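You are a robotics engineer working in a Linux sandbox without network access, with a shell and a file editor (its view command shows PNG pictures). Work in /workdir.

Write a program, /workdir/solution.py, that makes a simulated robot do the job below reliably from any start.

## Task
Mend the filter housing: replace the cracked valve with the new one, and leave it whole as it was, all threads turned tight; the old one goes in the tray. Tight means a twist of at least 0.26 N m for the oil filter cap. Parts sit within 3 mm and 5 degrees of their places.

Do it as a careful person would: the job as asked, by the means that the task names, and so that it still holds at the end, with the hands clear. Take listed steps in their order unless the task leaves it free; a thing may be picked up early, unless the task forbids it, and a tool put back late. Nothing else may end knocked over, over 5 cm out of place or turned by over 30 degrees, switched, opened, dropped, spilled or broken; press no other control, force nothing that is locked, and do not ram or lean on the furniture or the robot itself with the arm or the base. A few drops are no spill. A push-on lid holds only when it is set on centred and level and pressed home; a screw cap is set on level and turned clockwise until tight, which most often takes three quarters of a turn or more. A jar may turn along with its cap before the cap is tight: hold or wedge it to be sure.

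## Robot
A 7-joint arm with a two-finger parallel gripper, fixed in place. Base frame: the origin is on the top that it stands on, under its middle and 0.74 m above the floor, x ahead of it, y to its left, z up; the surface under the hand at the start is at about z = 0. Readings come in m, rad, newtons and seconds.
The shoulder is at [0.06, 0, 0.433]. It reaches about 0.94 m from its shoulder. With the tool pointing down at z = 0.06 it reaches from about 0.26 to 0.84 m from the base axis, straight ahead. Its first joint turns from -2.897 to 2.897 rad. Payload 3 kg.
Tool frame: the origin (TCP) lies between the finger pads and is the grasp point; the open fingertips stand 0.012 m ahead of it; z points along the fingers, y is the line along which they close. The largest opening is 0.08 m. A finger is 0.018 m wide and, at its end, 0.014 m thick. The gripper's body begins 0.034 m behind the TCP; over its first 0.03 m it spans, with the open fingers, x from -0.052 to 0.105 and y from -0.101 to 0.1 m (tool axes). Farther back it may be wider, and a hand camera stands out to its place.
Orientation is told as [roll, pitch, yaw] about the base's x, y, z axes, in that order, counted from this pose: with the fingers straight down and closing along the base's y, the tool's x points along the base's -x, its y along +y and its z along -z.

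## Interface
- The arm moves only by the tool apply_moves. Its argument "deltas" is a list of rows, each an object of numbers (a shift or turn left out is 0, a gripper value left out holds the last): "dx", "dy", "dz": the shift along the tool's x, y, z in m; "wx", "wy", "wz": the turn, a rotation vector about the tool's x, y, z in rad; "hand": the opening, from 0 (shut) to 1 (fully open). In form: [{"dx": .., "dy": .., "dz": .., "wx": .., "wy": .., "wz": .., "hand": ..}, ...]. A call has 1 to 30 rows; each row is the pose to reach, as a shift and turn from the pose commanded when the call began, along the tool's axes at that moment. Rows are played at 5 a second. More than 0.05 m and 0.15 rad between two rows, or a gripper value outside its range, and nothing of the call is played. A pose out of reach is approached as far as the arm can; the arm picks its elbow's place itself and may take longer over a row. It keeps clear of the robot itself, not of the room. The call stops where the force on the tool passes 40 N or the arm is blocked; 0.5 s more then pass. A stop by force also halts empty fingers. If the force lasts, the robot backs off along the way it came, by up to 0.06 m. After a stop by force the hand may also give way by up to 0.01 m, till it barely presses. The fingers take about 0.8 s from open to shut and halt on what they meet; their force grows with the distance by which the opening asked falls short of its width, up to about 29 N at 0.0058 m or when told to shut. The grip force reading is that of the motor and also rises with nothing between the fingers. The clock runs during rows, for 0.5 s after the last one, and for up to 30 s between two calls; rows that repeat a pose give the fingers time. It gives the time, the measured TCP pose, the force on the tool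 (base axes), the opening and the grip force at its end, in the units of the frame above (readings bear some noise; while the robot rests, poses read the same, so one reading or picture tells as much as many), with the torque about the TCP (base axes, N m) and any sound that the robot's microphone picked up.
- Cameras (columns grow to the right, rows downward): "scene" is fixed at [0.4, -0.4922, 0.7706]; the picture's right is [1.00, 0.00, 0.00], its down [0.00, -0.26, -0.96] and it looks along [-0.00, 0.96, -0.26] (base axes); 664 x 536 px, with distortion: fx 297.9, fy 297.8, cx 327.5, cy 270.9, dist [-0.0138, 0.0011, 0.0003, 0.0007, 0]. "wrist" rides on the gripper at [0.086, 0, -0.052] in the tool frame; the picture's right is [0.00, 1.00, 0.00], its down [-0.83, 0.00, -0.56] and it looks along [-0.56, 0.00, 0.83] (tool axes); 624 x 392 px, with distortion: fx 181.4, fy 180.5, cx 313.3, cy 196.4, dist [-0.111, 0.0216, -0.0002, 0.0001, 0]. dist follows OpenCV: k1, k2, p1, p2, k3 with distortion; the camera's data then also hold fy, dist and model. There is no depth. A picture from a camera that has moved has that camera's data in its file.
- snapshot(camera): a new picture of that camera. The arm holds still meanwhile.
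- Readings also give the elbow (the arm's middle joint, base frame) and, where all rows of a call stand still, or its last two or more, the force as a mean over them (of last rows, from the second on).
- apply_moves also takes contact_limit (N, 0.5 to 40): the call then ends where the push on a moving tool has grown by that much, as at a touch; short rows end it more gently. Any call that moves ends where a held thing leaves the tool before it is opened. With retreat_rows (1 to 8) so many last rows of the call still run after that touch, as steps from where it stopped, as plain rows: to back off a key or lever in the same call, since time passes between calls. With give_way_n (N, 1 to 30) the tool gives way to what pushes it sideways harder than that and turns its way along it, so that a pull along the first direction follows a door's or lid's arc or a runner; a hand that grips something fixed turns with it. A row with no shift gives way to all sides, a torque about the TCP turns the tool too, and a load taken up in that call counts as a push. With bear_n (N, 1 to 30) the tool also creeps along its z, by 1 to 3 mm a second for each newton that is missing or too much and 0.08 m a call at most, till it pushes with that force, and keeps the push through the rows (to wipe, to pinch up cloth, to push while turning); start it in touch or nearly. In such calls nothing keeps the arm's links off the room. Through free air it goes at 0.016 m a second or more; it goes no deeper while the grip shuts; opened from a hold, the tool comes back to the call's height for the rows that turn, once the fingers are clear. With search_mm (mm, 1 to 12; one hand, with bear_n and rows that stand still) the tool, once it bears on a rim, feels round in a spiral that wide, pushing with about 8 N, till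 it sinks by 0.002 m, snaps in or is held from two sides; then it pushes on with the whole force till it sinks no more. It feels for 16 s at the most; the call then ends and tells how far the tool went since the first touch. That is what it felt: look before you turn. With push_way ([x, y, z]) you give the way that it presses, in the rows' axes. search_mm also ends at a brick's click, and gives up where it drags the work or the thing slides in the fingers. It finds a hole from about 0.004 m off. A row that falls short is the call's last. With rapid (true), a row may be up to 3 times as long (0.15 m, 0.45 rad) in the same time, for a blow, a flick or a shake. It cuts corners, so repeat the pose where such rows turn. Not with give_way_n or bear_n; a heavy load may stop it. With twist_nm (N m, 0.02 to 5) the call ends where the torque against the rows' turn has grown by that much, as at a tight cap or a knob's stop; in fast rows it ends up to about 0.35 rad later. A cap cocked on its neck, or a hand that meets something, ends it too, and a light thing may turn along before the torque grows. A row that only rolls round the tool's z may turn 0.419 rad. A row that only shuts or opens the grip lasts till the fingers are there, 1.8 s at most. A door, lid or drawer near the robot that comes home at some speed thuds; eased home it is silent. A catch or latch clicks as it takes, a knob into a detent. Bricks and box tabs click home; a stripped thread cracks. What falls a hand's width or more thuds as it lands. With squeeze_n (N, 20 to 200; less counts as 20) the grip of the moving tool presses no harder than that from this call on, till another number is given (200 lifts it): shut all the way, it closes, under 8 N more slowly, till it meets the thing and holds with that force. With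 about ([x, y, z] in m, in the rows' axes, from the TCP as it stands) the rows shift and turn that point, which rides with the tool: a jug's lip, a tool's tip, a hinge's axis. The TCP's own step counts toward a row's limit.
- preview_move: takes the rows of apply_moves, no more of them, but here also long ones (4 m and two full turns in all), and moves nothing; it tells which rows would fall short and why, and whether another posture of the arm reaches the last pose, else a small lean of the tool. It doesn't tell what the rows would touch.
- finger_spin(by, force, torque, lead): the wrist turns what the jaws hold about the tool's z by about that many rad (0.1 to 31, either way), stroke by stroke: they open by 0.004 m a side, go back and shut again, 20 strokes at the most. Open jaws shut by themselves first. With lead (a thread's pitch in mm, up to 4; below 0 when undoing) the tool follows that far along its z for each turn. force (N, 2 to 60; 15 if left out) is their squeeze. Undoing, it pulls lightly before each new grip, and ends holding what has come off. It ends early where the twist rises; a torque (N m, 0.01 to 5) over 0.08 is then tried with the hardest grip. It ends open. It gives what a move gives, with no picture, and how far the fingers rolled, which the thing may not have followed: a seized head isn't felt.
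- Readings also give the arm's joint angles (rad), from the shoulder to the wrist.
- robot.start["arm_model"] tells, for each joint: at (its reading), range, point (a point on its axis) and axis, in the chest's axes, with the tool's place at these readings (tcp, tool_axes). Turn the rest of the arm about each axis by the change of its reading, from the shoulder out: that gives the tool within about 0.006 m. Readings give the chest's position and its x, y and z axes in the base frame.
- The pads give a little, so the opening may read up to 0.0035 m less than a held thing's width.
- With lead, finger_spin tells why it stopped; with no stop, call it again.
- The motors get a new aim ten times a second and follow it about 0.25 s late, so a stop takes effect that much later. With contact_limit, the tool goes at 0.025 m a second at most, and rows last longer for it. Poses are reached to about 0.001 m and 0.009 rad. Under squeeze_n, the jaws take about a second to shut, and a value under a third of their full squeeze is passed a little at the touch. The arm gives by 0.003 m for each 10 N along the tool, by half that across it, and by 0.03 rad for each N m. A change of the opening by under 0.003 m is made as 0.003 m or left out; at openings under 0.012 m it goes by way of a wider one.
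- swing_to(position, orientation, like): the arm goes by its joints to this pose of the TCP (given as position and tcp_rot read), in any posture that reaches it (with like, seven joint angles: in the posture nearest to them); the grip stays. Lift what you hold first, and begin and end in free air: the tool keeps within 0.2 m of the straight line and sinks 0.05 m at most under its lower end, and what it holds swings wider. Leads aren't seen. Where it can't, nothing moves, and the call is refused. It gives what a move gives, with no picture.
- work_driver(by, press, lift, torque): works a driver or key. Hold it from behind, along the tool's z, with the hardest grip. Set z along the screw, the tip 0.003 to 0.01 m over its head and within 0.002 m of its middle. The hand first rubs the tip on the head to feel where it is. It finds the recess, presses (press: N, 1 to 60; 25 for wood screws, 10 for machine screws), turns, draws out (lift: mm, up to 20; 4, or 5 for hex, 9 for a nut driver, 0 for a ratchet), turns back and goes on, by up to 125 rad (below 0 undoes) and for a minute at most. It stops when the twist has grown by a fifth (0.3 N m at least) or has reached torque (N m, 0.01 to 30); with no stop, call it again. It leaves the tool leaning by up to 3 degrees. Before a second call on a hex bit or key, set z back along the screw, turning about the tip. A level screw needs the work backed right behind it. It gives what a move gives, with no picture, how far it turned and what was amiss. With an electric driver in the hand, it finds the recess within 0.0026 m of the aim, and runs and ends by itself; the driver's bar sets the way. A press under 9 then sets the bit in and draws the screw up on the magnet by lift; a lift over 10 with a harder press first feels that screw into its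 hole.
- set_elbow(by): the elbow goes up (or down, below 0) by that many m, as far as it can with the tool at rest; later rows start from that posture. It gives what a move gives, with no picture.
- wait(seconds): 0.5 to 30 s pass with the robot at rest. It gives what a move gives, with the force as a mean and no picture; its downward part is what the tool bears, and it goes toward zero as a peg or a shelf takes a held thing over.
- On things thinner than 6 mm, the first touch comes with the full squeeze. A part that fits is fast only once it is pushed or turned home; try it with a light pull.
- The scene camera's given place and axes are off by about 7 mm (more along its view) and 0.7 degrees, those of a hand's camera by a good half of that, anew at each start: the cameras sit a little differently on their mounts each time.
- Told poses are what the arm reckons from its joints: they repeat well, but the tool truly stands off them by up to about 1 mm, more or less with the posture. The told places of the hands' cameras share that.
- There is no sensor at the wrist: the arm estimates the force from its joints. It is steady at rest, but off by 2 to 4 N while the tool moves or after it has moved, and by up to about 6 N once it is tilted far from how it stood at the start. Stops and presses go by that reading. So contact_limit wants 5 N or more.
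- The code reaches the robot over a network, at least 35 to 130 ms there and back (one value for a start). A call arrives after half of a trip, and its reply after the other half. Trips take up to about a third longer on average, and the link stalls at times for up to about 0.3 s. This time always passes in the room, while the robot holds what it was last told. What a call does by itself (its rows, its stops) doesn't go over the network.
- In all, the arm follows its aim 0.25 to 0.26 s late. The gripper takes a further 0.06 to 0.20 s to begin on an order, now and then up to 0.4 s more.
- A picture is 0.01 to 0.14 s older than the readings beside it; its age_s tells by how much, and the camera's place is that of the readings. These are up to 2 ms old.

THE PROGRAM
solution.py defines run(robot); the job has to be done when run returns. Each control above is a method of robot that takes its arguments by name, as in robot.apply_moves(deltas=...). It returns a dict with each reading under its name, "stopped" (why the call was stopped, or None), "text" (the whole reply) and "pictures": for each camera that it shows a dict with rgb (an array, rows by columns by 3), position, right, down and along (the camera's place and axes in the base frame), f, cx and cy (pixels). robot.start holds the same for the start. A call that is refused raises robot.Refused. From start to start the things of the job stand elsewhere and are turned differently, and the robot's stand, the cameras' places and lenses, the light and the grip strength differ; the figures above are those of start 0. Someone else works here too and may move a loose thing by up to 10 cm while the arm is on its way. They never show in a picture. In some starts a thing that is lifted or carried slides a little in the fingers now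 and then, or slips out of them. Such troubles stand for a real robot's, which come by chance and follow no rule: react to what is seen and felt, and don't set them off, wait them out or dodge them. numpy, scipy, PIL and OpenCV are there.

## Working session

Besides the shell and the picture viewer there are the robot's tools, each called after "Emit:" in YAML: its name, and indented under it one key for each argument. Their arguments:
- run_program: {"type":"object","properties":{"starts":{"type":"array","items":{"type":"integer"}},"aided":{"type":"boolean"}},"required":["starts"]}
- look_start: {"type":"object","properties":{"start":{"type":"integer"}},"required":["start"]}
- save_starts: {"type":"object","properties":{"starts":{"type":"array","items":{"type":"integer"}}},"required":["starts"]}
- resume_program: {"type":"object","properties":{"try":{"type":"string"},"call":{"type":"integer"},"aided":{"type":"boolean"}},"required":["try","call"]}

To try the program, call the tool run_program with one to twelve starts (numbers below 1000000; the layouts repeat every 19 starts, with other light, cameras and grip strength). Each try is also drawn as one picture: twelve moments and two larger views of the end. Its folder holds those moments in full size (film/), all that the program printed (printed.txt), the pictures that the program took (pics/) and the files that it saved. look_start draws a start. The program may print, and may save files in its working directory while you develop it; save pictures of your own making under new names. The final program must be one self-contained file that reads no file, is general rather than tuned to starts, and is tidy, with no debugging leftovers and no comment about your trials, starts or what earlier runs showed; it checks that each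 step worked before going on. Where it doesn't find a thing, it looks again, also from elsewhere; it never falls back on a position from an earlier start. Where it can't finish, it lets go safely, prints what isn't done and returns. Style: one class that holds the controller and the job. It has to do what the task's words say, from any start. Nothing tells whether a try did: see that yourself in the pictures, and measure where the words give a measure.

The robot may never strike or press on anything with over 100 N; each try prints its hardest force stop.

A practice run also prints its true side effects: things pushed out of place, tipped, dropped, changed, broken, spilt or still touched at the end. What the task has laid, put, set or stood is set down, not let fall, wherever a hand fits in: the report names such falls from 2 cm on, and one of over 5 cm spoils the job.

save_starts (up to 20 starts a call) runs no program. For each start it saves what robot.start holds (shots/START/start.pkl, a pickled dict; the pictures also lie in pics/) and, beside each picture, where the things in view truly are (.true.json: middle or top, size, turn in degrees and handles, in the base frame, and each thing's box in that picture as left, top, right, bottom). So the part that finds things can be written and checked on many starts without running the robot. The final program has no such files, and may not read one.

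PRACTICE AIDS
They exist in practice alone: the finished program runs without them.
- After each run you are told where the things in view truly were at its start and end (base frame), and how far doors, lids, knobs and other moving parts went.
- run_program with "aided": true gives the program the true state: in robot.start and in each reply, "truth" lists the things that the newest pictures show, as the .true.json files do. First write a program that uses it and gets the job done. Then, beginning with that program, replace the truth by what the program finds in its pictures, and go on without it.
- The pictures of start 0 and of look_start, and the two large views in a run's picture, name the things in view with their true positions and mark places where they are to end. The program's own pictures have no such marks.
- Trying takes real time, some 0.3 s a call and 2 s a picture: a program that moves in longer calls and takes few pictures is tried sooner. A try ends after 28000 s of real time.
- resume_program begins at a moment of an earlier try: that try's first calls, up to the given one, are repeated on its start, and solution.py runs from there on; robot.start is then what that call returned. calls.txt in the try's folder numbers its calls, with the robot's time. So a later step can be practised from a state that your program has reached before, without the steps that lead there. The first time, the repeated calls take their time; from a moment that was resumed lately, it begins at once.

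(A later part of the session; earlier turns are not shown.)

```bash
cd /workdir; cat dev/geo.py
```

```text
"""Replace the cracked valve of an oil filter housing.

Places are told in the housing's frame: the origin lies on the table under the cap's axis,
x runs along the mounting plate toward the oil cooler and z points up.  A part's own frame
has its origin in the middle of its lower end and z along its axis.
"""
from itertools import product
from types import SimpleNamespace

import cv2
import numpy as np
from scipy.optimize import least_squares
from scipy.spatial import ConvexHull
from scipy.spatial.transform import Rotation


# ---------------------------------------------------------------- geometry

def shift(x=0.0, y=0.0, z=0.0):
    pose = np.eye(4)
    pose[:3, 3] = x, y, z
    return pose


def twist(vector):
    pose = np.eye(4)
    pose[:3, :3] = Rotation.from_rotvec(vector).as_matrix()
    return pose


def turn(axis, degrees):
    return twist(np.eye(3)['xyz'.index(axis)] * np.radians(degrees))


def nudge(change):
    """The pose for a shift and a rotation vector, given as six numbers."""
    return shift(*change[:3]) @ twist(change[3:6])


def moved(pose, points):
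    return np.asarray(points) @ pose[:3, :3].T + pose[:3, 3]


def apart(first, second):
    """The distance and the angle, in degrees, between two poses."""
    step = np.linalg.inv(first) @ second
    return np.linalg.norm(step[:3, 3]), np.degrees(Rotation.from_matrix(step[:3, :3]).magnitude())


def heading(vector):
    return np.degrees(np.arctan2(vector[1], vector[0]))


def unit(vectors):
    return vectors / (np.linalg.norm(vectors, axis=-1, keepdims=True) + 1e-12)


def solid(corners):
    corners = np.array(corners, float)
    return SimpleNamespace(corners=corners, planes=np.unique(ConvexHull(corners).equations.round(7), axis=0))


def box(xs, ys, zs):
    return solid(list(product(xs, ys, zs)))


def rod(low, high, radius, top_radius=None, sides=20):
    angles = np.arange(sides) * 2 * np.pi / sides
    return solid([(r * np.cos(a), r * np.sin(a), z)
                  for z, r in ((low, radius), (high, top_radius or radius)) for a in angles])


def placed(solids, pose):
    back = np.linalg.inv(pose)
    return [SimpleNamespace(corners=moved(pose, s.corners), planes=s.planes @ back) for s in solids]


def distance(points, solids):
    """How far each point is from the nearest solid, at the least; below zero inside one."""
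    nearest = np.full(points.shape[:-1], np.inf)
    for s in solids:
        nearest = np.minimum(nearest, (points @ s.planes[:, :3].T + s.planes[:, 3]).max(-1))
    return nearest


def blocked(eye, points, solids, margin=0.0):
    """Whether the line from the eye to each point passes through a solid."""
    hit = np.zeros(points.shape[:-1], bool)
    for s in solids:
        room = margin - s.planes[:, :3] @ eye - s.planes[:, 3]
        rate = (points - eye) @ s.planes[:, :3].T
        crossing = room / np.where(np.abs(rate) < 1e-9, 1e-9, rate)
        enter = np.where(rate <= -1e-9, crossing, 0).max(-1, initial=0)
        leave = np.where(rate > -1e-9, crossing, 1).min(-1, initial=1)
        hit |= enter < leave
    return hit


# ---------------------------------------------------------------- pictures

def read_picture(picture, on_hand):
    pose = shift(*picture['position'])
    pose[:3, :3] = np.column_stack([picture[axis] for axis in ('right', 'down', 'along')])
    return SimpleNamespace(rgb=np.asarray(picture['rgb'], np.float32), told=pose, pose=pose, on_hand=on_hand,
                           focal=np.array([picture['f'], picture.get('fy', picture['f'])]),
                           centre=np.array([picture['cx'], picture['cy']]),
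                           dist=np.array(picture.get('dist', np.zeros(5)), float))


def project(view, points, camera=None):
    """The pixels of points, and which of them lie in the picture and clear of the hand."""
    local = moved(np.linalg.inv(view.pose if camera is None else camera), points)
    x, y = np.moveaxis(local[..., :2] / np.maximum(local[..., 2:], 1e-3), -1, 0)
    r2 = x * x + y * y
    k1, k2, p1, p2, k3 = view.dist
    gain = 1 + r2 * (k1 + r2 * (k2 + r2 * k3))
    pixels = np.stack([x * gain + 2 * p1 * x * y + p2 * (r2 + 2 * x * x),
                       y * gain + 2 * p2 * x * y + p1 * (r2 + 2 * y * y)], -1) * view.focal + view.centre
    inside = ((pixels > 2) & (pixels < np.array(view.rgb.shape[1::-1]) - 3)).all(-1)
    return pixels, inside & (local[..., 2] > 0.01) & (r2 < 5) & ((y < 0.22) | (not view.on_hand))


def sample(image, pixels):
    return cv2.remap(image, np.clip(pixels, -9, 9999).astype(np.float32), None, cv2.INTER_LINEAR,
                     borderMode=cv2.BORDER_REPLICATE)


def ramp(values, zero, one):
    return np.clip((values - zero) / (one - zero), 0, 1)


def looks(view, grid, height, screens=()):
    """A plan view at one height: how red, blue, brown, pale, white and dark it is, compared with the table."""
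    points = grid + [0, 0, height]
    pixels, seen = project(view, points)
    seen[seen] = ~blocked(view.pose[:3, 3], points[seen], screens, 0.002)
    red, green, blue = np.moveaxis(np.log(sample(view.rgb, pixels) + 8), -1, 0)
    usual = seen & (red - green < 0.45)
    if usual.sum() < 100:
        return dict.fromkeys(('red', 'blue', 'brown', 'pale', 'white', 'dark'), np.full(seen.shape, np.nan))
    wood = usual & (red - blue >= np.median((red - blue)[usual]))
    level, hue, warmth = (values - np.percentile(values[wood], 30) for values in (red, red - green, red - blue))
    tiles = max(round(len(grid) * (grid[0, 1, 0] - grid[0, 0, 0]) / 0.02), 2)
    around = cv2.resize(np.uint8(255 * ramp(np.where(seen, level, 0), -3, 2)), (tiles, tiles), interpolation=cv2.INTER_AREA)
    around = cv2.resize(cv2.medianBlur(around, 21), seen.shape) / 51 - 3
    pale = ramp(warmth, -0.09, -0.22)
    found = {'red': ramp(hue, 0.2, 0.45), 'blue': ramp(warmth, -0.55, -0.8), 'pale': pale,
             'brown': ramp(warmth - hue, -0.05, 0.15) * ramp(hue, 0.1, 0.25),
             'white': pale * ramp(level, -0.5, -0.15) * ramp(warmth, -0.8, -0.55),
             'dark': ramp(level - around, -0.2, -0.6) * ramp(warmth, -0.8, -0.55)}
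    return {name: np.where(seen, value, np.nan) for name, value in found.items()}


def plan_grid(centre, half, step):
    x, y = np.meshgrid(np.arange(-half, half, step) + centre[0], np.arange(-half, half, step) + centre[1])
    return np.dstack([x, y, 0 * x])


def match(views, grid, pattern, yaws, screens=()):
    """Slide a pattern over the plan view; gives the best score and its yaw at each place.

    A pattern is a list of (look, height, weight, region), the region as a test on x and y.
    """
    step = grid[0, 1, 0] - grid[0, 0, 0]
    plans = {height: [looks(view, grid, height, screens) for view in views] for height in {t[1] for t in pattern}}
    maps = []
    for look, height, weight, _ in pattern:
        stack = np.array([plan[look] for plan in plans[height]])
        count = np.isfinite(stack).sum(0)
        maps.append(np.float32(np.where(count > 0, np.nansum(stack, 0) / np.maximum(count, 1), 0.25)))
    x, y = np.meshgrid(*[np.arange(-round(0.24 / step), round(0.24 / step) + 1) * step] * 2)
    best, best_yaw = np.full(grid.shape[:2], -np.inf), np.zeros(grid.shape[:2])
    for yaw in yaws:
        c, s = np.cos(np.radians(yaw)), np.sin(np.radians(yaw))
        score = 0
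        for image, (_, _, weight, region) in zip(maps, pattern):
            mask = region(c * x + s * y, c * y - s * x)
            cut = int(min(np.minimum(index, len(x) - 1 - index).min() for index in np.nonzero(mask)))
            mask = mask[cut:len(x) - cut, cut:len(x) - cut]
            score = score + weight * cv2.filter2D(image, -1, np.float32(mask / mask.sum()), borderType=cv2.BORDER_REPLICATE)
        best_yaw[score > best] = yaw
        best = np.maximum(best, score)
    return best, best_yaw


def peaks(grid, scores, yaws, count, spacing):
    scores, found = scores.copy(), []
    for _ in range(count):
        at = np.unravel_index(scores.argmax(), scores.shape)
        found.append((scores[at], shift(*grid[at]) @ turn('z', yaws[at])))
        scores[np.linalg.norm(grid - grid[at], axis=-1) < spacing] = -np.inf
    return found


def band(half_x, half_y, inner, outer, centre=(0.0, 0.0)):
    """The region that lies between two distances outside a rectangle."""
    def region(x, y):
        out = np.maximum(np.abs(x - centre[0]) - half_x, np.abs(y - centre[1]) - half_y)
        return (out >= inner) & (out < outer)
    return region


def ring(inner, outer):
    return lambda x, y: (np.hypot(x, y) >= inner) & (np.hypot(x, y) < outer)


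def find_edges(view, solids, pose, tone, reach, screens, backdrop):
    """Look for a thing's outline within reach (pixels) of where its pose puts it.

    The tone weighs red, green and blue so that the thing is brighter than what lies around it.
    Gives the outline's points in the thing's frame, the pixels found for them, the outline's
    normals in the picture, and how many points were looked for.
    """
    camera = np.linalg.inv(pose) @ view.pose
    eye, points, tangents, middles = camera[:3, 3], [], [], []
    for s in solids:
        local = moved(np.linalg.inv(camera), s.corners)
        flat = local[:, :2] / np.maximum(local[:, 2:], 0.005)
        loop = cv2.convexHull(np.float32(flat), returnPoints=False).ravel()
        for a, b in zip(loop, np.roll(loop, 1)):
            count = int(np.clip(np.linalg.norm(flat[a] - flat[b]) * view.focal[0] / 5, 1, 30))
            for share in (np.arange(count) + 0.5) / count:
                points.append(s.corners[a] + share * (s.corners[b] - s.corners[a]))
                tangents.append(unit(s.corners[b] - s.corners[a]))
                middles.append(s.corners.mean(0))
    points = np.array(points)
    pixels, wanted = project(view, points, camera)
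    wanted &= ~blocked(eye, eye + 3 * (points - eye), solids, -0.0003)
    wanted &= ~blocked(view.pose[:3, 3], moved(pose, points), screens, 0.002)
    wanted &= ~blocked(view.pose[:3, 3], moved(pose, eye + 9 * (points - eye)), backdrop, 0.002)
    along = unit(project(view, points + 1e-4 * np.array(tangents), camera)[0] - pixels)
    normals = along[:, ::-1] * [1, -1]
    inward = project(view, points + 0.01 * (middles - points), camera)[0] - pixels
    normals *= -np.sign((normals * inward).sum(1, keepdims=True))
    offsets = np.arange(-reach - 2, reach + 2.01, 0.25)
    colours = np.mean([sample(view.rgb, pixels[:, None] + offsets[:, None] * normals[:, None] + side * along[:, None])
                       for side in (-1, 0, 1)], 0)
    fall, level = (colours[:, :-8] - colours[:, 8:]) @ tone, colours @ np.abs(tone)
    rows, top = np.arange(len(points))[:, None], fall[:, 4:-4].argmax(1)[:, None] + 4
    window = top + np.arange(-4, 5)
    weights = np.maximum(fall[rows, window] - 0.6 * fall[rows, top], 0) + 1e-9
    offset = (weights * offsets[4:-4][window]).sum(1) / weights.sum(1)
    found = wanted & (fall[rows, top] > 0.12 * (level[rows, top + 4] + 20)).ravel()
    return points[found], (pixels + offset[:, None] * normals)[found], normals[found], wanted.sum()


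def fit_outlines(views, bodies, model, spread, reaches, screens=(), backdrop=()):
    """Adjust numbers, from zero and within about their spread, till the outlines meet the pictures' edges.

    bodies lists (solids, tone); model(numbers, view) gives their pose and the camera's.  Outlines
    aren't sought behind screens, nor in front of the backdrop, which is of the same tone.
    Gives the numbers and the share of the outlines that was matched.
    """
    numbers = np.zeros(len(spread))
    for reach in reaches:
        edges, sought = [], 0
        for view, (solids, tone) in product(views, bodies):
            pose, camera = model(numbers, view)
            *found, count = find_edges(SimpleNamespace(**{**vars(view), 'pose': camera}), solids, pose, tone, reach,
                                       screens, backdrop)
            edges.append((view, *found))
            sought += count

        def misses(values):
            rows = []
            for view, points, pixels, normals in edges:
                pose, camera = model(values * spread, view)
                rows.append(((project(view, moved(pose, points), camera)[0] - pixels) * normals).sum(1))
            return np.concatenate(rows)

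        def cost(values):
            miss, scale = misses(values), 0.2 * reach
            return np.r_[np.sign(miss) * np.sqrt(np.log1p((miss / scale) ** 2)) * scale, 0.7 * values]

        numbers = least_squares(cost, numbers / spread, max_nfev=12).x * spread
    return numbers, (np.abs(misses(numbers / spread)) < 1.2).sum() / max(sought, 30)


# ---------------------------------------------------------------- the things

PLATE = box((-0.1505, 0.1505), (-0.0602, 0.0602), (0, 0.0063))
COOLER_TOP = box((0.0462, 0.1282), (-0.0369, 0.0369), (0.0570, 0.0573))
COOLER = box((0.046, 0.128), (-0.037, 0.037), (0, 0.061))
PIPE = box((-0.143, -0.09), (0.004, 0.02), (0, 0.066))
COLLAR = rod(0, 0.06, 0.039, sides=12)
HOUSING = [PLATE, COOLER, PIPE, COLLAR, box((-0.116, 0.05), (-0.04, 0.04), (0, 0.026)),
           box((-0.079, -0.061), (-0.021, -0.003), (0, 0.06))]
VALVE = [rod(0, 0.014, 0.007), rod(0.014, 0.018, 0.016), rod(0.018, 0.1, 0.0085)]
AXIS = np.outer(np.linspace(0, 0.1, 6), [0, 0, 1])
ELEMENT = [rod(0, 0.092, 0.027)]
CAP = [rod(0, 0.012, 0.039), rod(0.012, 0.1, 0.036, 0.034), rod(0.1, 0.116, 0.013)]
HOLDER = [box((-0.061, 0.061), (-0.031, 0.031), (0, 0.02))]
TRAY = [box(xs, ys, (0, height)) for xs, ys, height in (
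    ((-0.086, 0.086), (-0.061, 0.061), 0.004),
    ((-0.086, -0.08), (-0.061, 0.061), 0.028), ((0.08, 0.086), (-0.061, 0.061), 0.028),
    ((-0.086, 0.086), (-0.061, -0.055), 0.028), ((-0.086, 0.086), (0.055, 0.061), 0.028))]
LEAFLET = [solid([(x, y, z) for x in (-0.225, 0.225) for y, z in ((-0.012, 0), (0.2, 0), (0.085, 0.272), (0.105, 0.272))])]
STAND = [box((-0.25, 0.15), (-0.22, 0.22), (0, 0.1)), box((-0.1, 0.15), (-0.11, 0.11), (0, 0.2))]
ROBOT = STAND + [box((-0.1, 0.15), (-0.11, 0.11), (0.2, 0.45))]

DARK, WHITE, BROWN, BROWN_ON_RED = (-1, 0, 0), (0, 0, 1), (0, 0, -1), (0, 1, -0.8)
HOUSING_PATTERN = [('dark', 0.004, 1.5, lambda x, y: band(0.15, 0.06, -1, 0)(x, y) & ((x < 0.04) | (np.abs(y) > 0.04))),
                   ('dark', 0.004, -1.5, band(0.15, 0.06, 0.005, 0.03)),
                   ('dark', 0.058, -0.5, band(0.033, 0.03, -1, 0, (0.088, 0))),
                   ('pale', 0.058, 0.5, band(0.033, 0.03, -1, 0, (0.088, 0))),
                   ('dark', 0.12, 1, ring(0, 0.035))]
TRAY_PATTERN = [('red', 0.026, 1, band(0.085, 0.06, -1, 0)), ('red', 0.026, -1, band(0.085, 0.06, 0.001, 0.012))]
HOLDER_PATTERN = [('blue', 0.018, 1, band(0.06, 0.03, -1, 0)), ('blue', 0.018, -1, band(0.06, 0.03, 0.001, 0.012))]
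LEAFLET_PATTERN = [('white', 0.0, 1, band(0.21, 0.01, -1, 0, (0, 0.01))),
                   ('pale', 0.0, -1, band(0.21, 0.01, -1, 0, (0, -0.012))),
                   ('pale', 0.0, 0.5, band(0.21, 0.04, -1, 0, (0, 0.04))),
                   ('pale', 0.0, -0.3, lambda x, y: band(0.235, 0.01, -1, 0, (0, 0.01))(x, y) & (np.abs(x) > 0.213))]


def valve_pattern(look):
    def body(x, y, more):
        return band(0.05, 0.008, -1, more)(x, y) | band(0.003, 0.016, -1, more, (-0.034, 0))(x, y)
    return [(look, 0.013, 1, lambda x, y: body(x, y, 0)),
            (look, 0.013, 0.5, band(0.004, 0.015, -1, 0, (-0.034, 0))),
            (look, 0.013, -1.5, lambda x, y: body(x, y, 0.012) & ~body(x, y, 0.003))]


def standing_pattern(radius, height):
    return [term for level in (0.01, height / 2, height - 0.005) for term in (
        ('dark', level, 0.5, ring(0, radius - 0.002)), ('dark', level, -0.5, ring(radius + 0.002, radius + 0.012)))]


# ---------------------------------------------------------------- the hand

DOWN = turn('y', 180)


def hand_at(x, y, z, yaw):
    return shift(x, y, z) @ turn('z', yaw) @ DOWN


def grasp_at(along, around=0.0, tilt=0.0, back=0.0, spin=0.0):
    """The hand's pose in a part's frame; with no tilt it comes down the part's axis."""
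    return shift(z=along) @ turn('z', around) @ turn('y', tilt) @ DOWN @ turn('z', spin) @ shift(z=-back)


def lattice(xs, ys, zs, step):
    return np.array(list(product(*[np.linspace(a, b, int(np.ceil(abs(b - a) / step)) + 1) for a, b in (xs, ys, zs)])))


def finger_points(opening):
    points = lattice((-0.009, 0.009), (0, 0.014), (-0.03, 0.012), 0.007)
    points[:, 1] = opening / 2 + points[:, 1] * np.interp(points[:, 2], (-0.03, -0.005, 0.012), (1.9, 1.2, 1))
    return np.r_[points, points * [1, -1, 1]]


PALM = np.vstack([lattice((-half, half), (-0.102, 0.102), (-back, -back), 0.012)
                  for half, back in ((0.021, 0.034), (0.026, 0.05), (0.03, 0.075), (0.033, 0.1))]
                 + [lattice((-0.053, -0.053), (-0.04, 0.04), (-0.1, -0.053), 0.015),
                    lattice((0.06, 0.107), (-0.028, 0.028), (-0.085, -0.034), 0.019),
                    lattice((-0.09, 0.09), (-0.03, 0.03), (-0.16, -0.11), 0.06)])
```

```bash
cd /workdir; sed -n 1,520p dev/job.py
```

```text
# ---------------------------------------------------------------- the job

class Trouble(Exception):
    """A step didn't go as it should."""


class NoRoom(Trouble):
    """No pose was found in which the hand is clear of everything."""


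class FilterMender:
    PITCH = 0.003
    HEX_GRIP = 0.1135
    ELEMENT_GRIP = 0.078
    VALVE_GRASP = grasp_at(0.085, 0, -70, 0.005)
    GIVE = 0.0003

    def __init__(self, robot):
        self.robot = robot
        self.reply = robot.start
        self.frame = np.eye(4)
        self.mount = np.eye(4)
        self.aim = self.tool
        self.held = self.grasp = self.held_gap = None
        self.out_of_reach = []
        joints = np.array(robot.start['arm_model']['point']) + robot.start['chest position']
        self.shoulder = joints[1]
        self.arm_length = np.linalg.norm(joints[3] - joints[1]) + np.linalg.norm(joints[5] - joints[3])
        self.roll_range = np.degrees(robot.start['arm_model']['range'][6])

        def thing(name, solids, **more):
            return SimpleNamespace(name=name, solids=solids, pose=None, yaw=0, **more)

        self.tray = thing('tray', TRAY, pattern=TRAY_PATTERN)
        self.holder = thing('holder', HOLDER, pattern=HOLDER_PATTERN)
        self.leaflet = thing('leaflet', LEAFLET, pattern=LEAFLET_PATTERN)
        self.cap = thing('cap', CAP, seat=shift(z=0.048), length=0.116, width=0.024, opening=0.045,
                         tones=[DARK], pattern=standing_pattern(0.036, 0.1))
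        self.element = thing('element', ELEMENT, seat=shift(z=0.046), length=0.092, width=0.053, opening=0.08,
                             tones=[DARK], pattern=standing_pattern(0.027, 0.092))
        self.old = thing('old valve', VALVE, seat=shift(z=0.028), length=0.1, width=0.018, opening=0.04,
                         tones=[BROWN_ON_RED, BROWN], pattern=valve_pattern('brown'))
        self.new = thing('new valve', VALVE, seat=shift(z=0.028), length=0.1, width=0.018, opening=0.04,
                         tones=[WHITE], pattern=valve_pattern('white'))
        self.things = [self.tray, self.holder, self.leaflet, self.cap, self.element, self.old, self.new]

    # ------------------------------------------------------------ readings

    @property
    def tool(self):
        pose = shift(*self.reply['position'])
        pose[:3, :3] = Rotation.from_euler('xyz', self.reply['tcp_rot']).as_matrix()
        return np.linalg.inv(self.frame) @ pose @ DOWN

    @property
    def gap(self):
        return self.reply['finger_gap']

    @property
    def load(self):
        """Where the held part is."""
        return self.tool @ np.linalg.inv(self.grasp)

    def set_frame(self, frame):
        self.aim = np.linalg.inv(frame) @ self.frame @ self.aim
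        self.frame = frame

    # ------------------------------------------------------------ moves

    def play(self, poses, hand=None, **options):
        """Send the tool through poses; tells whether it was stopped on the way."""
        for first in range(0, len(poses), 23):
            rows = []
            for pose in poses[first:first + 23]:
                step = np.linalg.inv(self.aim) @ pose
                numbers = np.r_[step[:3, 3], Rotation.from_matrix(step[:3, :3]).as_rotvec()]
                rows.append(dict(zip(('dx', 'dy', 'dz', 'wx', 'wy', 'wz'), numbers.tolist())))
                if hand is not None:
                    rows[-1]['hand'] = hand
            self.reply = self.robot.apply_moves(deltas=rows, **options)
            stopped = bool(self.reply['stopped']) or 'out of reach' in self.reply['text']
            self.aim = self.tool if stopped else pose
            if 'bear_n' in options:
                self.aim = shift(z=-self.GIVE * max(self.reply['contact_force'][2], 0)) @ self.tool
            if self.held and self.gap < self.held_gap - min(0.005, 0.6 * self.held_gap):
                part, self.held = self.held, None
                part.pose = None
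                raise Trouble(f'the {part.name} slipped out of the fingers')
            if stopped:
                return True
        return False

    def easy_yaw(self, pose):
        """The hand's yaw at which the wrist is in the middle of its range."""
        return heading(pose[:3, 3] - moved(np.linalg.inv(self.frame), self.shoulder)) - self.roll_range.mean()

    def attitude(self, pose):
        """A tool pose's yaw, counted the way that the wrist can turn, and its lean."""
        *_, sine, cosine = Rotation.from_matrix((pose @ DOWN)[:3, :3]).as_quat()
        middle = self.easy_yaw(pose)
        yaw = middle + (2 * heading((cosine, sine)) - middle + 180) % 360 - 180
        return yaw, Rotation.from_matrix((turn('z', -yaw) @ pose @ DOWN)[:3, :3]).as_rotvec()

    def path(self, start, goal, step, angle=0.13):
        (yaw, lean), (goal_yaw, goal_lean) = self.attitude(start), self.attitude(goal)
        way = goal[:3, 3] - start[:3, 3]
        swing = np.radians(abs(goal_yaw - yaw)) + np.linalg.norm(goal_lean - lean)
        count = int(np.ceil(max(np.linalg.norm(way) / step, swing / angle, 1)))
        return [shift(*start[:3, 3] + share * way) @ turn('z', yaw + share * (goal_yaw - yaw))
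                @ twist(lean + share * (goal_lean - lean)) @ DOWN for share in np.arange(1, count + 1) / count]

    def move(self, goal, step=0.035, hand=None):
        """A straight move through free air."""
        for _ in range(2):
            self.play(self.path(self.tool, goal, step) + [goal], hand)
            self.aim = self.tool
            if self.reply['stopped']:
                raise Trouble('the arm was stopped: ' + self.reply['stopped'])
            miss, angle = apart(self.tool, goal)
            if miss < 0.002 and angle < 1.5:
                return
        if miss > 0.005 or angle > 4:
            self.out_of_reach.append(goal)
            raise Trouble('a pose was out of reach')

    def rise(self, by, step=0.02):
        self.move(shift(z=by) @ self.tool, step)

    def straighten_arm(self):
        """Bring the elbow back up if it has wandered to the side."""
        forward = unit((np.array(self.reply['position']) - self.shoulder)[:2])
        if abs((np.array(self.reply['elbow']) - self.shoulder)[:2] @ [forward[1], -forward[0]]) > 0.12:
            self.reply = self.robot.set_elbow(by=0.3)

    def travel(self, goal, opening=None):
        """Go up as far as is needed to clear everything, across, and down to the goal."""
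        start, solids = self.tool, self.obstacles(self.held)
        load = self.held and moved(np.linalg.inv(self.grasp), np.vstack([s.corners for s in self.held.solids]))
        for height in np.arange(max(start[2, 3], goal[2, 3]), 0.42, 0.015):
            up, over = (shift(z=height - pose[2, 3]) @ pose for pose in (start, goal))
            if all(self.clearance(pose, max(self.gap, opening or 0), solids, load, floor=0.008) > 0.012
                   for pose in [up] + self.path(up, over, 0.03, 0.2)):
                break
        if height > start[2, 3] + 0.002:
            self.move(up, 0.025)
        self.move(over, 0.03, None if opening is None else opening / 0.08)
        self.straighten_arm()
        if height > goal[2, 3] + 0.002:
            self.move(goal, 0.025)

    def feel(self, goal, step=0.001):
        """Go to the goal gently; tells whether something was touched on the way."""
        return self.play(self.path(self.aim, goal, step), contact_limit=6)

    def press(self, force, search=None):
        """Push straight down till the tool sinks no more, first feeling round for an opening if a radius (mm) is given."""
        options = {'search_mm': search} if search else {}
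        for _ in range(8):
            before = self.tool[2, 3]
            self.play([self.aim] * 10, bear_n=force, push_way=(-self.aim[2, :3]).tolist(), **options)
            if search or self.tool[2, 3] > before - 0.0005:
                return

    def set_fingers(self, opening, squeeze=200):
        for _ in range(5):
            before = self.gap
            self.play([self.aim], opening / 0.08, squeeze_n=squeeze)
            if abs(self.gap - opening) < 0.001 or (abs(self.gap - before) < 0.0004 and _):
                return

    def shut_on(self, part, grasp, width=None, squeeze=200):
        """Shut the fingers; tells whether they hold something as wide as the part."""
        self.set_fingers(0, squeeze)
        if not -0.0028 < self.gap - (width or part.width) < 0.0015:
            return False
        self.held, self.grasp, self.held_gap = part, grasp, self.gap
        return True

    def let_go(self, opening):
        if self.held:
            self.held.pose, self.held = self.load, None
        self.set_fingers(min(opening, 0.08))

    def probe(self, highest, lowest):
        """Feel with shut fingers for the top of what stands on the housing's axis, and stay on it."""
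        self.travel(hand_at(0, 0, highest + 0.02, 60), 0)
        self.set_fingers(0)
        self.feel(hand_at(0, 0, lowest + 0.012, 60))
        return self.tool[2, 3] - 0.0125

    # ------------------------------------------------------------ room and reach

    def obstacles(self, *but):
        solids = HOUSING + placed(STAND, np.linalg.inv(self.frame))
        for thing in self.things:
            if thing.pose is not None and not any(thing is other for other in but):
                solids = solids + placed(thing.solids, thing.pose)
        return solids

    def wrist(self, pose):
        """The way from the shoulder to the wrist joint, and balls (middles, radii) that cover the links around it."""
        shoulder = moved(np.linalg.inv(self.frame), self.shoulder)
        flange = moved(pose, [0, 0, -0.21])
        forearm = unit(flange - (shoulder + 0.35 * (flange - shoulder) * [1, 1, 0] + [0, 0, 0.25]))
        side = unit(np.cross(forearm, pose[:3, 2]))
        joint = flange - 0.088 * np.cross(pose[:3, 2], side)
        middles = [moved(pose, [0, 0, -0.14]), flange, moved(pose, [0, 0, -0.25]), joint, joint + 0.08 * side,
                   joint + 0.07 * side - 0.1 * forearm, joint - 0.2 * forearm]
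        return joint - shoulder, np.array(middles), np.array([0.05, 0.06, 0.05, 0.06, 0.05, 0.055, 0.07])

    def within_reach(self, pose):
        spare_roll = np.ptp(self.roll_range) / 2 - abs(self.attitude(pose)[0] - self.easy_yaw(pose))
        out = self.wrist(pose)[0]
        failed = any(np.linalg.norm(pose[:2, 3] - other[:2, 3]) < 0.025 and apart(pose, other)[1] < 8
                     for other in self.out_of_reach)
        return not failed and spare_roll > 15 and np.hypot(*out[:2]) > 0.225 and np.linalg.norm(out) < self.arm_length - 0.009

    def clearance(self, pose, opening, solids, load=None, floor=0.001):
        """The room around the hand; below zero where it would touch.  Fingers need only a little."""
        fingers, palm = moved(pose, finger_points(opening)), moved(pose, PALM)
        if load is not None:
            palm = np.r_[palm, moved(pose, load)]
        if fingers[:, 2].min() < floor:
            return -1.0
        _, middles, radii = self.wrist(pose)
        near = [s for s in solids if (s.planes @ pose[:, 3]).max() < 0.17]
        return min(3 * distance(fingers, near).min(), distance(palm, near).min(), palm[:, 2].min(),
                   (np.minimum(distance(middles, solids), middles[:, 2]) - radii).min())

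    def room_at(self, pose, opening, solids):
        return self.clearance(pose, opening, solids) if self.within_reach(pose) else -1.0

    @staticmethod
    def choose(options, room, enough, least, what):
        """The first option with enough room, else the roomiest."""
        best, most = None, least
        for option in options:
            found = room(option)
            if found >= enough:
                return option
            if found > most:
                best, most = option, found
        if best is None:
            raise NoRoom(f'there is no room {what}')
        return best

    # ------------------------------------------------------------ seeing

    def picture(self, camera='wrist'):
        view = read_picture(self.robot.snapshot(camera=camera)['pictures'][camera], camera == 'wrist')
        view.pose = np.linalg.inv(self.frame) @ view.told @ (self.mount if view.on_hand else np.eye(4))
        return view

    def picture_from(self, pose):
        self.travel(pose)
        return self.picture()

    def housing_guesses(self, view, centre, half, step):
        grid = plan_grid(centre, half, step)
        found = match([view], grid, HOUSING_PATTERN, np.arange(0, 360, 1000 * step), placed(ROBOT, np.linalg.inv(self.frame)))
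        return peaks(grid, *found, 2, 0.12)

    def calibrate(self, overview):
        """Fit the housing's place and the camera's true seat on the hand to views from all round."""
        views = [overview]
        for pose in (hand_at(0, 0, 0.22, 90), hand_at(0.1, 0, 0.22, 0), hand_at(0, -0.02, 0.22, -90),
                     hand_at(0.14, 0.02, 0.31, -90)):
            self.move(pose)
            views.append(self.picture())

        def corrected(numbers):
            return self.frame @ shift(*numbers[:2]) @ twist([0, 0, numbers[2]]), nudge(numbers[3:])

        def model(numbers, view):
            frame, mount = corrected(numbers)
            return np.eye(4), np.linalg.inv(frame) @ view.told @ mount

        screens = placed(CAP, self.cap.seat) + [PIPE, box((0.046, 0.128), (-0.037, 0.037), (0, 0.0545))]
        numbers, share = fit_outlines(views, [([PLATE], (-0.34, -0.33, -0.33)), ([COOLER_TOP], (0.34, 0.33, 0.33))], model,
                                      np.array([0.01, 0.01, 0.05, 0.005, 0.005, 0.007, 0.008, 0.008, 0.008]),
                                      (14, 10, 7, 5, 4, 3, 2), screens)
        if share < 0.6:
            return False
        frame, self.mount = corrected(numbers)
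        self.set_frame(frame)
        for view in views:
            view.pose = np.linalg.inv(self.frame) @ view.told @ self.mount
        for part in (self.cap, self.element, self.old):
            part.pose = part.seat
        self.find_furniture(views)
        self.find_part(self.new, views)
        return True

    def screens(self, *but):
        """What is tall enough to hide things."""
        return [s for s in self.obstacles(*but) + placed(ROBOT[2:], np.linalg.inv(self.frame)) if s.corners[:, 2].max() > 0.04]

    def backdrop(self, part):
        """What a part doesn't stand out against."""
        if part is self.new:
            return [] if self.leaflet.pose is None else placed(LEAFLET, self.leaflet.pose @ shift(y=0.012))
        return self.obstacles(part, self.leaflet, self.tray, self.new)

    def find_furniture(self, views):
        grid = plan_grid((0.12, 0.05), 0.42, 0.004)
        screens = self.screens(self.leaflet)
        for thing, yaws, least in ((self.leaflet, range(0, 360, 2), 0.9), (self.tray, range(0, 180, 2), 0.45),
                                   (self.holder, range(0, 180, 3), 0.45)):
            score, pose = peaks(grid, *match(views, grid, thing.pattern, yaws, screens), 1, 0)[0]
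            if score > least:
                thing.pose = pose

    def resting(self, part, flat):
        """A part's pose at a place and heading on the table; a valve lies on its flange and far end."""
        if part.solids is not VALVE:
            return flat
        low = [s for s in self.obstacles(self.old, self.new) if s.corners[:, 2].max() < 0.01]

        def support(x, half):
            rim = moved(flat, [(x, y, 0.001) for y in (-half, 0, half)])
            return max([0] + [s.corners[:, 2].max() for s in low if distance(rim, [s]).min() < 0])

        flange, end = support(-0.034, 0.004) + 0.016, support(0.046, 0.003) + 0.009
        slope = np.degrees(np.arctan2(flange - end, 0.082))
        return flat @ shift(-0.034, 0, flange) @ turn('y', 90 + slope) @ shift(z=-0.016)

    def find_part(self, part, views, centre=(0.1, 0.0), half=0.38):
        """Look for a loose part on the table, first where it was; tells whether it was found."""
        lying = part.solids is VALVE
        screens, backdrop = self.screens(part), self.backdrop(part)

        def guesses():
            if part.pose is not None:
                yield shift(*moved(part.pose, [0, 0, 0.05])[:2]) @ turn('z', lying * heading(part.pose[:3, 2]))
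            grid = plan_grid(centre, half, 0.0025)
            scores, yaws = match(views, grid, part.pattern, range(0, 360, 6) if lying else [0], screens)
            scores[distance(grid + [0, 0, 0.012], self.obstacles(part)) < 0.003] = -np.inf
            for score, flat in peaks(grid, scores, yaws, 4, 0.04):
                if score > 0.45:
                    yield flat

        best, found = 0.55, None
        for guess in guesses():
            for start, tone in product([guess, guess @ turn('z', 180)][:1 + lying], part.tones):
                base = np.linalg.inv(start) @ self.resting(part, start)

                def place(numbers):
                    return start @ shift(*numbers[:2]) @ twist([0, 0, numbers[2] * lying])

                numbers, share = fit_outlines(views, [(part.solids, tone)],
                                              lambda numbers, view: (place(numbers) @ base, view.pose),
                                              np.array([0.005, 0.005, 0.1]), (6, 4, 2), screens, backdrop)
                if share > best:
                    best, found = share, place(numbers)
            if best > 0.7:
                break
        part.pose = None if found is None else self.resting(part, found @ turn('z', part.yaw))
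        return found is not None

    def look_for(self, part):
        """Take stock from above, and again from elsewhere till the part is seen."""
        views = []
        for spots in (((0.14, 0.02, 0.32, -90), (0.14, 0.04, 0.33, 90)), ((0.0, -0.1, 0.3, 0), (0.26, -0.04, 0.3, 0)),
                      ((-0.05, -0.12, 0.3, 90), (0.2, 0.12, 0.33, 0))):
            poses = [hand_at(*spot) for spot in spots]
            poses.sort(key=lambda pose: abs(self.attitude(pose)[0] - self.attitude(self.tool)[0]))
            fresh = [self.picture_from(pose) for pose in poses if self.within_reach(pose)]
            if not views:
                self.find_furniture(fresh)
            views += fresh
            if self.find_part(part, views):
                return
        raise Trouble(f'the {part.name} was not found')

    # ------------------------------------------------------------ handling

    def take(self, part, plan):
        """Pick a loose part up; plan() gives the grasp, the opening and the width to expect."""
        for _ in range(6):
            before = part.pose
            if before is None:
                self.look_for(part)
            grasp, opening, width = plan()
            self.travel(shift(z=0.05) @ part.pose @ grasp, opening)
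            expected = part.pose
            if not self.find_part(part, [self.picture()], expected[:3, 3], 0.18):
                if before is not None:
                    continue
                part.pose = expected
            if np.linalg.norm(moved(part.pose, AXIS) - moved(expected, AXIS), axis=1).max() > 0.008:
                continue
            goal = part.pose @ grasp
            self.move(shift(z=0.025) @ goal)
            by_flange = width < 0.01
            if self.feel(shift(z=0.004) @ goal, 0.002) or self.feel(goal @ shift(z=0.004 * by_flange)):
                self.rise(0.0012)
            if self.tool[2, 3] < goal[2, 3] + 0.003 and self.shut_on(part, grasp, width):
                return
            self.let_go(opening)
            self.rise(0.05)
            part.pose = None
            part.yaw += 30 * (part is self.cap)
        raise Trouble(f'the {part.name} could not be gripped')

    def set_down(self, pose, opening):
        """Carry the held part to a pose and lower it till it rests."""
        goal = pose @ self.grasp
        self.travel(shift(z=0.02) @ goal)
        if not self.feel(shift(z=0.006) @ goal, 0.002) and not self.feel(shift(z=-0.012) @ goal):
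            raise Trouble(f'nothing was felt under the {self.held.name}')
        self.let_go(opening)
        self.rise(0.04)

    def top_grasp(self, part, pose):
        """A roomy grasp from above on the cap's hexagon or on the element, with its opening and width."""
        solids = self.obstacles(part)
        along, pitch = (self.HEX_GRIP, 60) if part is self.cap else (self.ELEMENT_GRIP, 15)
        yaws = sorted(range(0, 360, pitch), key=lambda yaw: abs(self.attitude(pose @ grasp_at(along, yaw))[0] - self.easy_yaw(pose)))
        grasps = [grasp_at(along + 0.0001 * abs(tilt), yaw, tilt) for tilt in (0, 15, -15, 28, -28, 40, -40) for yaw in yaws]
        return self.choose(grasps, lambda grasp: self.room_at(pose @ grasp, part.opening, solids), 0.012, 0.002,
                           f'to grip the {part.name}'), part.opening, part.width

    def park(self):
        """Stand the held part on the table, clear of the places where the hand has to work."""
        part, solids = self.held, self.obstacles(self.held)
        working = []
        if self.new.pose is not self.new.seat:
            working = [self.seat_pose(self.old, self.VALVE_GRASP), self.lying_pose(self.old, self.VALVE_GRASP, self.tray_spots())]
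            working += [self.new.pose] * (self.new.pose is not None)
        corners = np.vstack([s.corners for s in part.solids])

        def room(pose):
            body = placed(part.solids, pose)
            free = min([distance(moved(pose, corners), solids).min()]
                       + [distance(moved(valve, AXIS), body).min() - 0.02 for valve in working])
            if free < 0.003:
                return free
            return min(free, self.room_at(pose @ self.grasp, part.opening, solids),
                       *(self.clearance(valve @ self.VALVE_GRASP, 0.04, body, floor=-1) for valve in working))

        spots = [shift(x, y) @ turn('z', yaw - self.attitude(self.grasp)[0])
                 for y in (-0.125, -0.165, -0.195, 0.14, 0.17, 0.11, 0.06, 0.02)
                 for x in np.arange(-0.15, 0.38, 0.02) for yaw in (0, 45, 90, 135, -45)]
        self.set_down(self.choose(spots, room, 0.013, 0.003, f'to put the {part.name} down'), part.opening)
        part.yaw = heading(part.pose[:3, 0])

    def seat_pose(self, part, grasp):
        """A part's seated pose, turned so that the hand has room."""
        solids = self.obstacles(part, self.held, *filter(self.on_housing, self.things))
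        poses = [part.seat @ turn('z', yaw - self.attitude(grasp)[0]) for yaw in (90, 75, 105, 60, 120, 30, 0, -30, -60, -90, 150, 180)]
        if part is self.cap:
            poses = sorted((part.seat @ turn('z', yaw) for yaw in range(0, 360, 60)),
                           key=lambda pose: abs(self.attitude(pose @ grasp)[0] - self.stroke_ends()[1]))
        return self.choose(poses, lambda pose: self.room_at(pose @ grasp, part.opening, solids), 0.012, 0.004, 'to work at the seat')

    @staticmethod
    def tube_grasps(pose, openings, *choices):
        """Grasps on a lying valve's tube (along, around, tilt, spin), each as deep as the table allows."""
        for opening, (along, around, tilt, spin) in product(openings, product(*choices)):
            grasp = grasp_at(along, around, tilt, 0, spin)
            back = max((0.0012 - moved(pose @ grasp, finger_points(opening))[:, 2].min()) / -(pose @ grasp)[2, 2], 0.002)
            if back < 0.0085:
                yield grasp @ shift(z=-back), opening, 0.018

    def roomy_grasp(self, valve, options, least):
        solids = self.obstacles(valve)
        return self.choose(options, lambda option: self.room_at(valve.pose @ option[0], option[1], solids), 0.012, least,
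                           f'to grip the {valve.name}')

    def any_grasp(self, valve):
        """A way to pick up a lying valve: by its tube, or else by its flange's faces."""
        options = [option for openings, arounds in (((0.034, 0.028), (0,)), ((0.027,), (10, -10, 18, -18)))
                   for option in self.tube_grasps(valve.pose, openings, (0.05, 0.035, 0.065, 0.028, 0.085), arounds,
                                                  (-90, -75, -105, -60, -120), (0, 180))]
        options += [(grasp_at(0.016, around, -90, 0.023, spin), 0.018, 0.004)
                    for around, spin in product((0, 15, -15, 30, -30, 45, -45), (90, 270))]
        return self.roomy_grasp(valve, options, -0.004)

    def seat_grasp(self, least=0.005):
        """The grasp for work at the seat: near the valve's far end, with the camera toward its flange."""
        return self.roomy_grasp(self.new, self.tube_grasps(self.new.pose, (0.036, 0.029), [0.085], [0], (-70, -75), [0]), least)

    def tray_spots(self):
        if self.tray.pose is None:
            raise Trouble('the tray was not found')
        return [self.tray.pose @ turn('z', yaw) @ shift(x, 0) for x in (0, -0.01) for yaw in (180, 0, 150, 330, 210, 30, 90, 270)]

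    def lying_pose(self, part, grasp, spots, also=lambda pose: 1.0):
        """A valve's pose at the first of the spots (place and heading) where it and the hand have room."""
        solids = self.obstacles(part, self.held)
        walls = [s for s in solids if s.corners[:, 2].max() > 0.005]
        corners = np.vstack([s.corners for s in VALVE])

        def room(pose):
            free = distance(moved(pose, corners), walls).min()
            return free if free < 0.003 else min(free, self.room_at(shift(z=0.005) @ pose @ grasp, 0.03, solids), also(pose))

        return self.choose((self.resting(part, spot) for spot in spots), room, 0.012, 0.002, f'to lay the {part.name} down')

    def place_in_tray(self):
        """Carry the old valve over the tray, see that the tray is still there, and give the valve's pose in it."""
        for _ in range(4):
            before = self.tray.pose
            view = self.picture_from(shift(z=0.12) @ self.lying_pose(self.old, self.grasp, self.tray_spots()) @ self.grasp)
            grid = plan_grid(before[:3, 3], 0.24, 0.003)
            score, pose = peaks(grid, *match([view], grid, TRAY_PATTERN, range(0, 180, 2), self.screens()), 1, 0)[0]
            if score > 0.4:
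                self.tray.pose = pose
                if apart(pose, before)[0] < 0.012:
                    break
        return self.lying_pose(self.old, self.grasp, self.tray_spots())

    def lay_valve(self):
        """Lay the held valve down: the old one in the tray, the new one where the grasp for the seat has room."""
        self.grasp = turn('z', 180 - heading(-self.grasp[:3, 2])) @ self.grasp
        if self.held is self.old:
            pose = self.place_in_tray()
        else:
```

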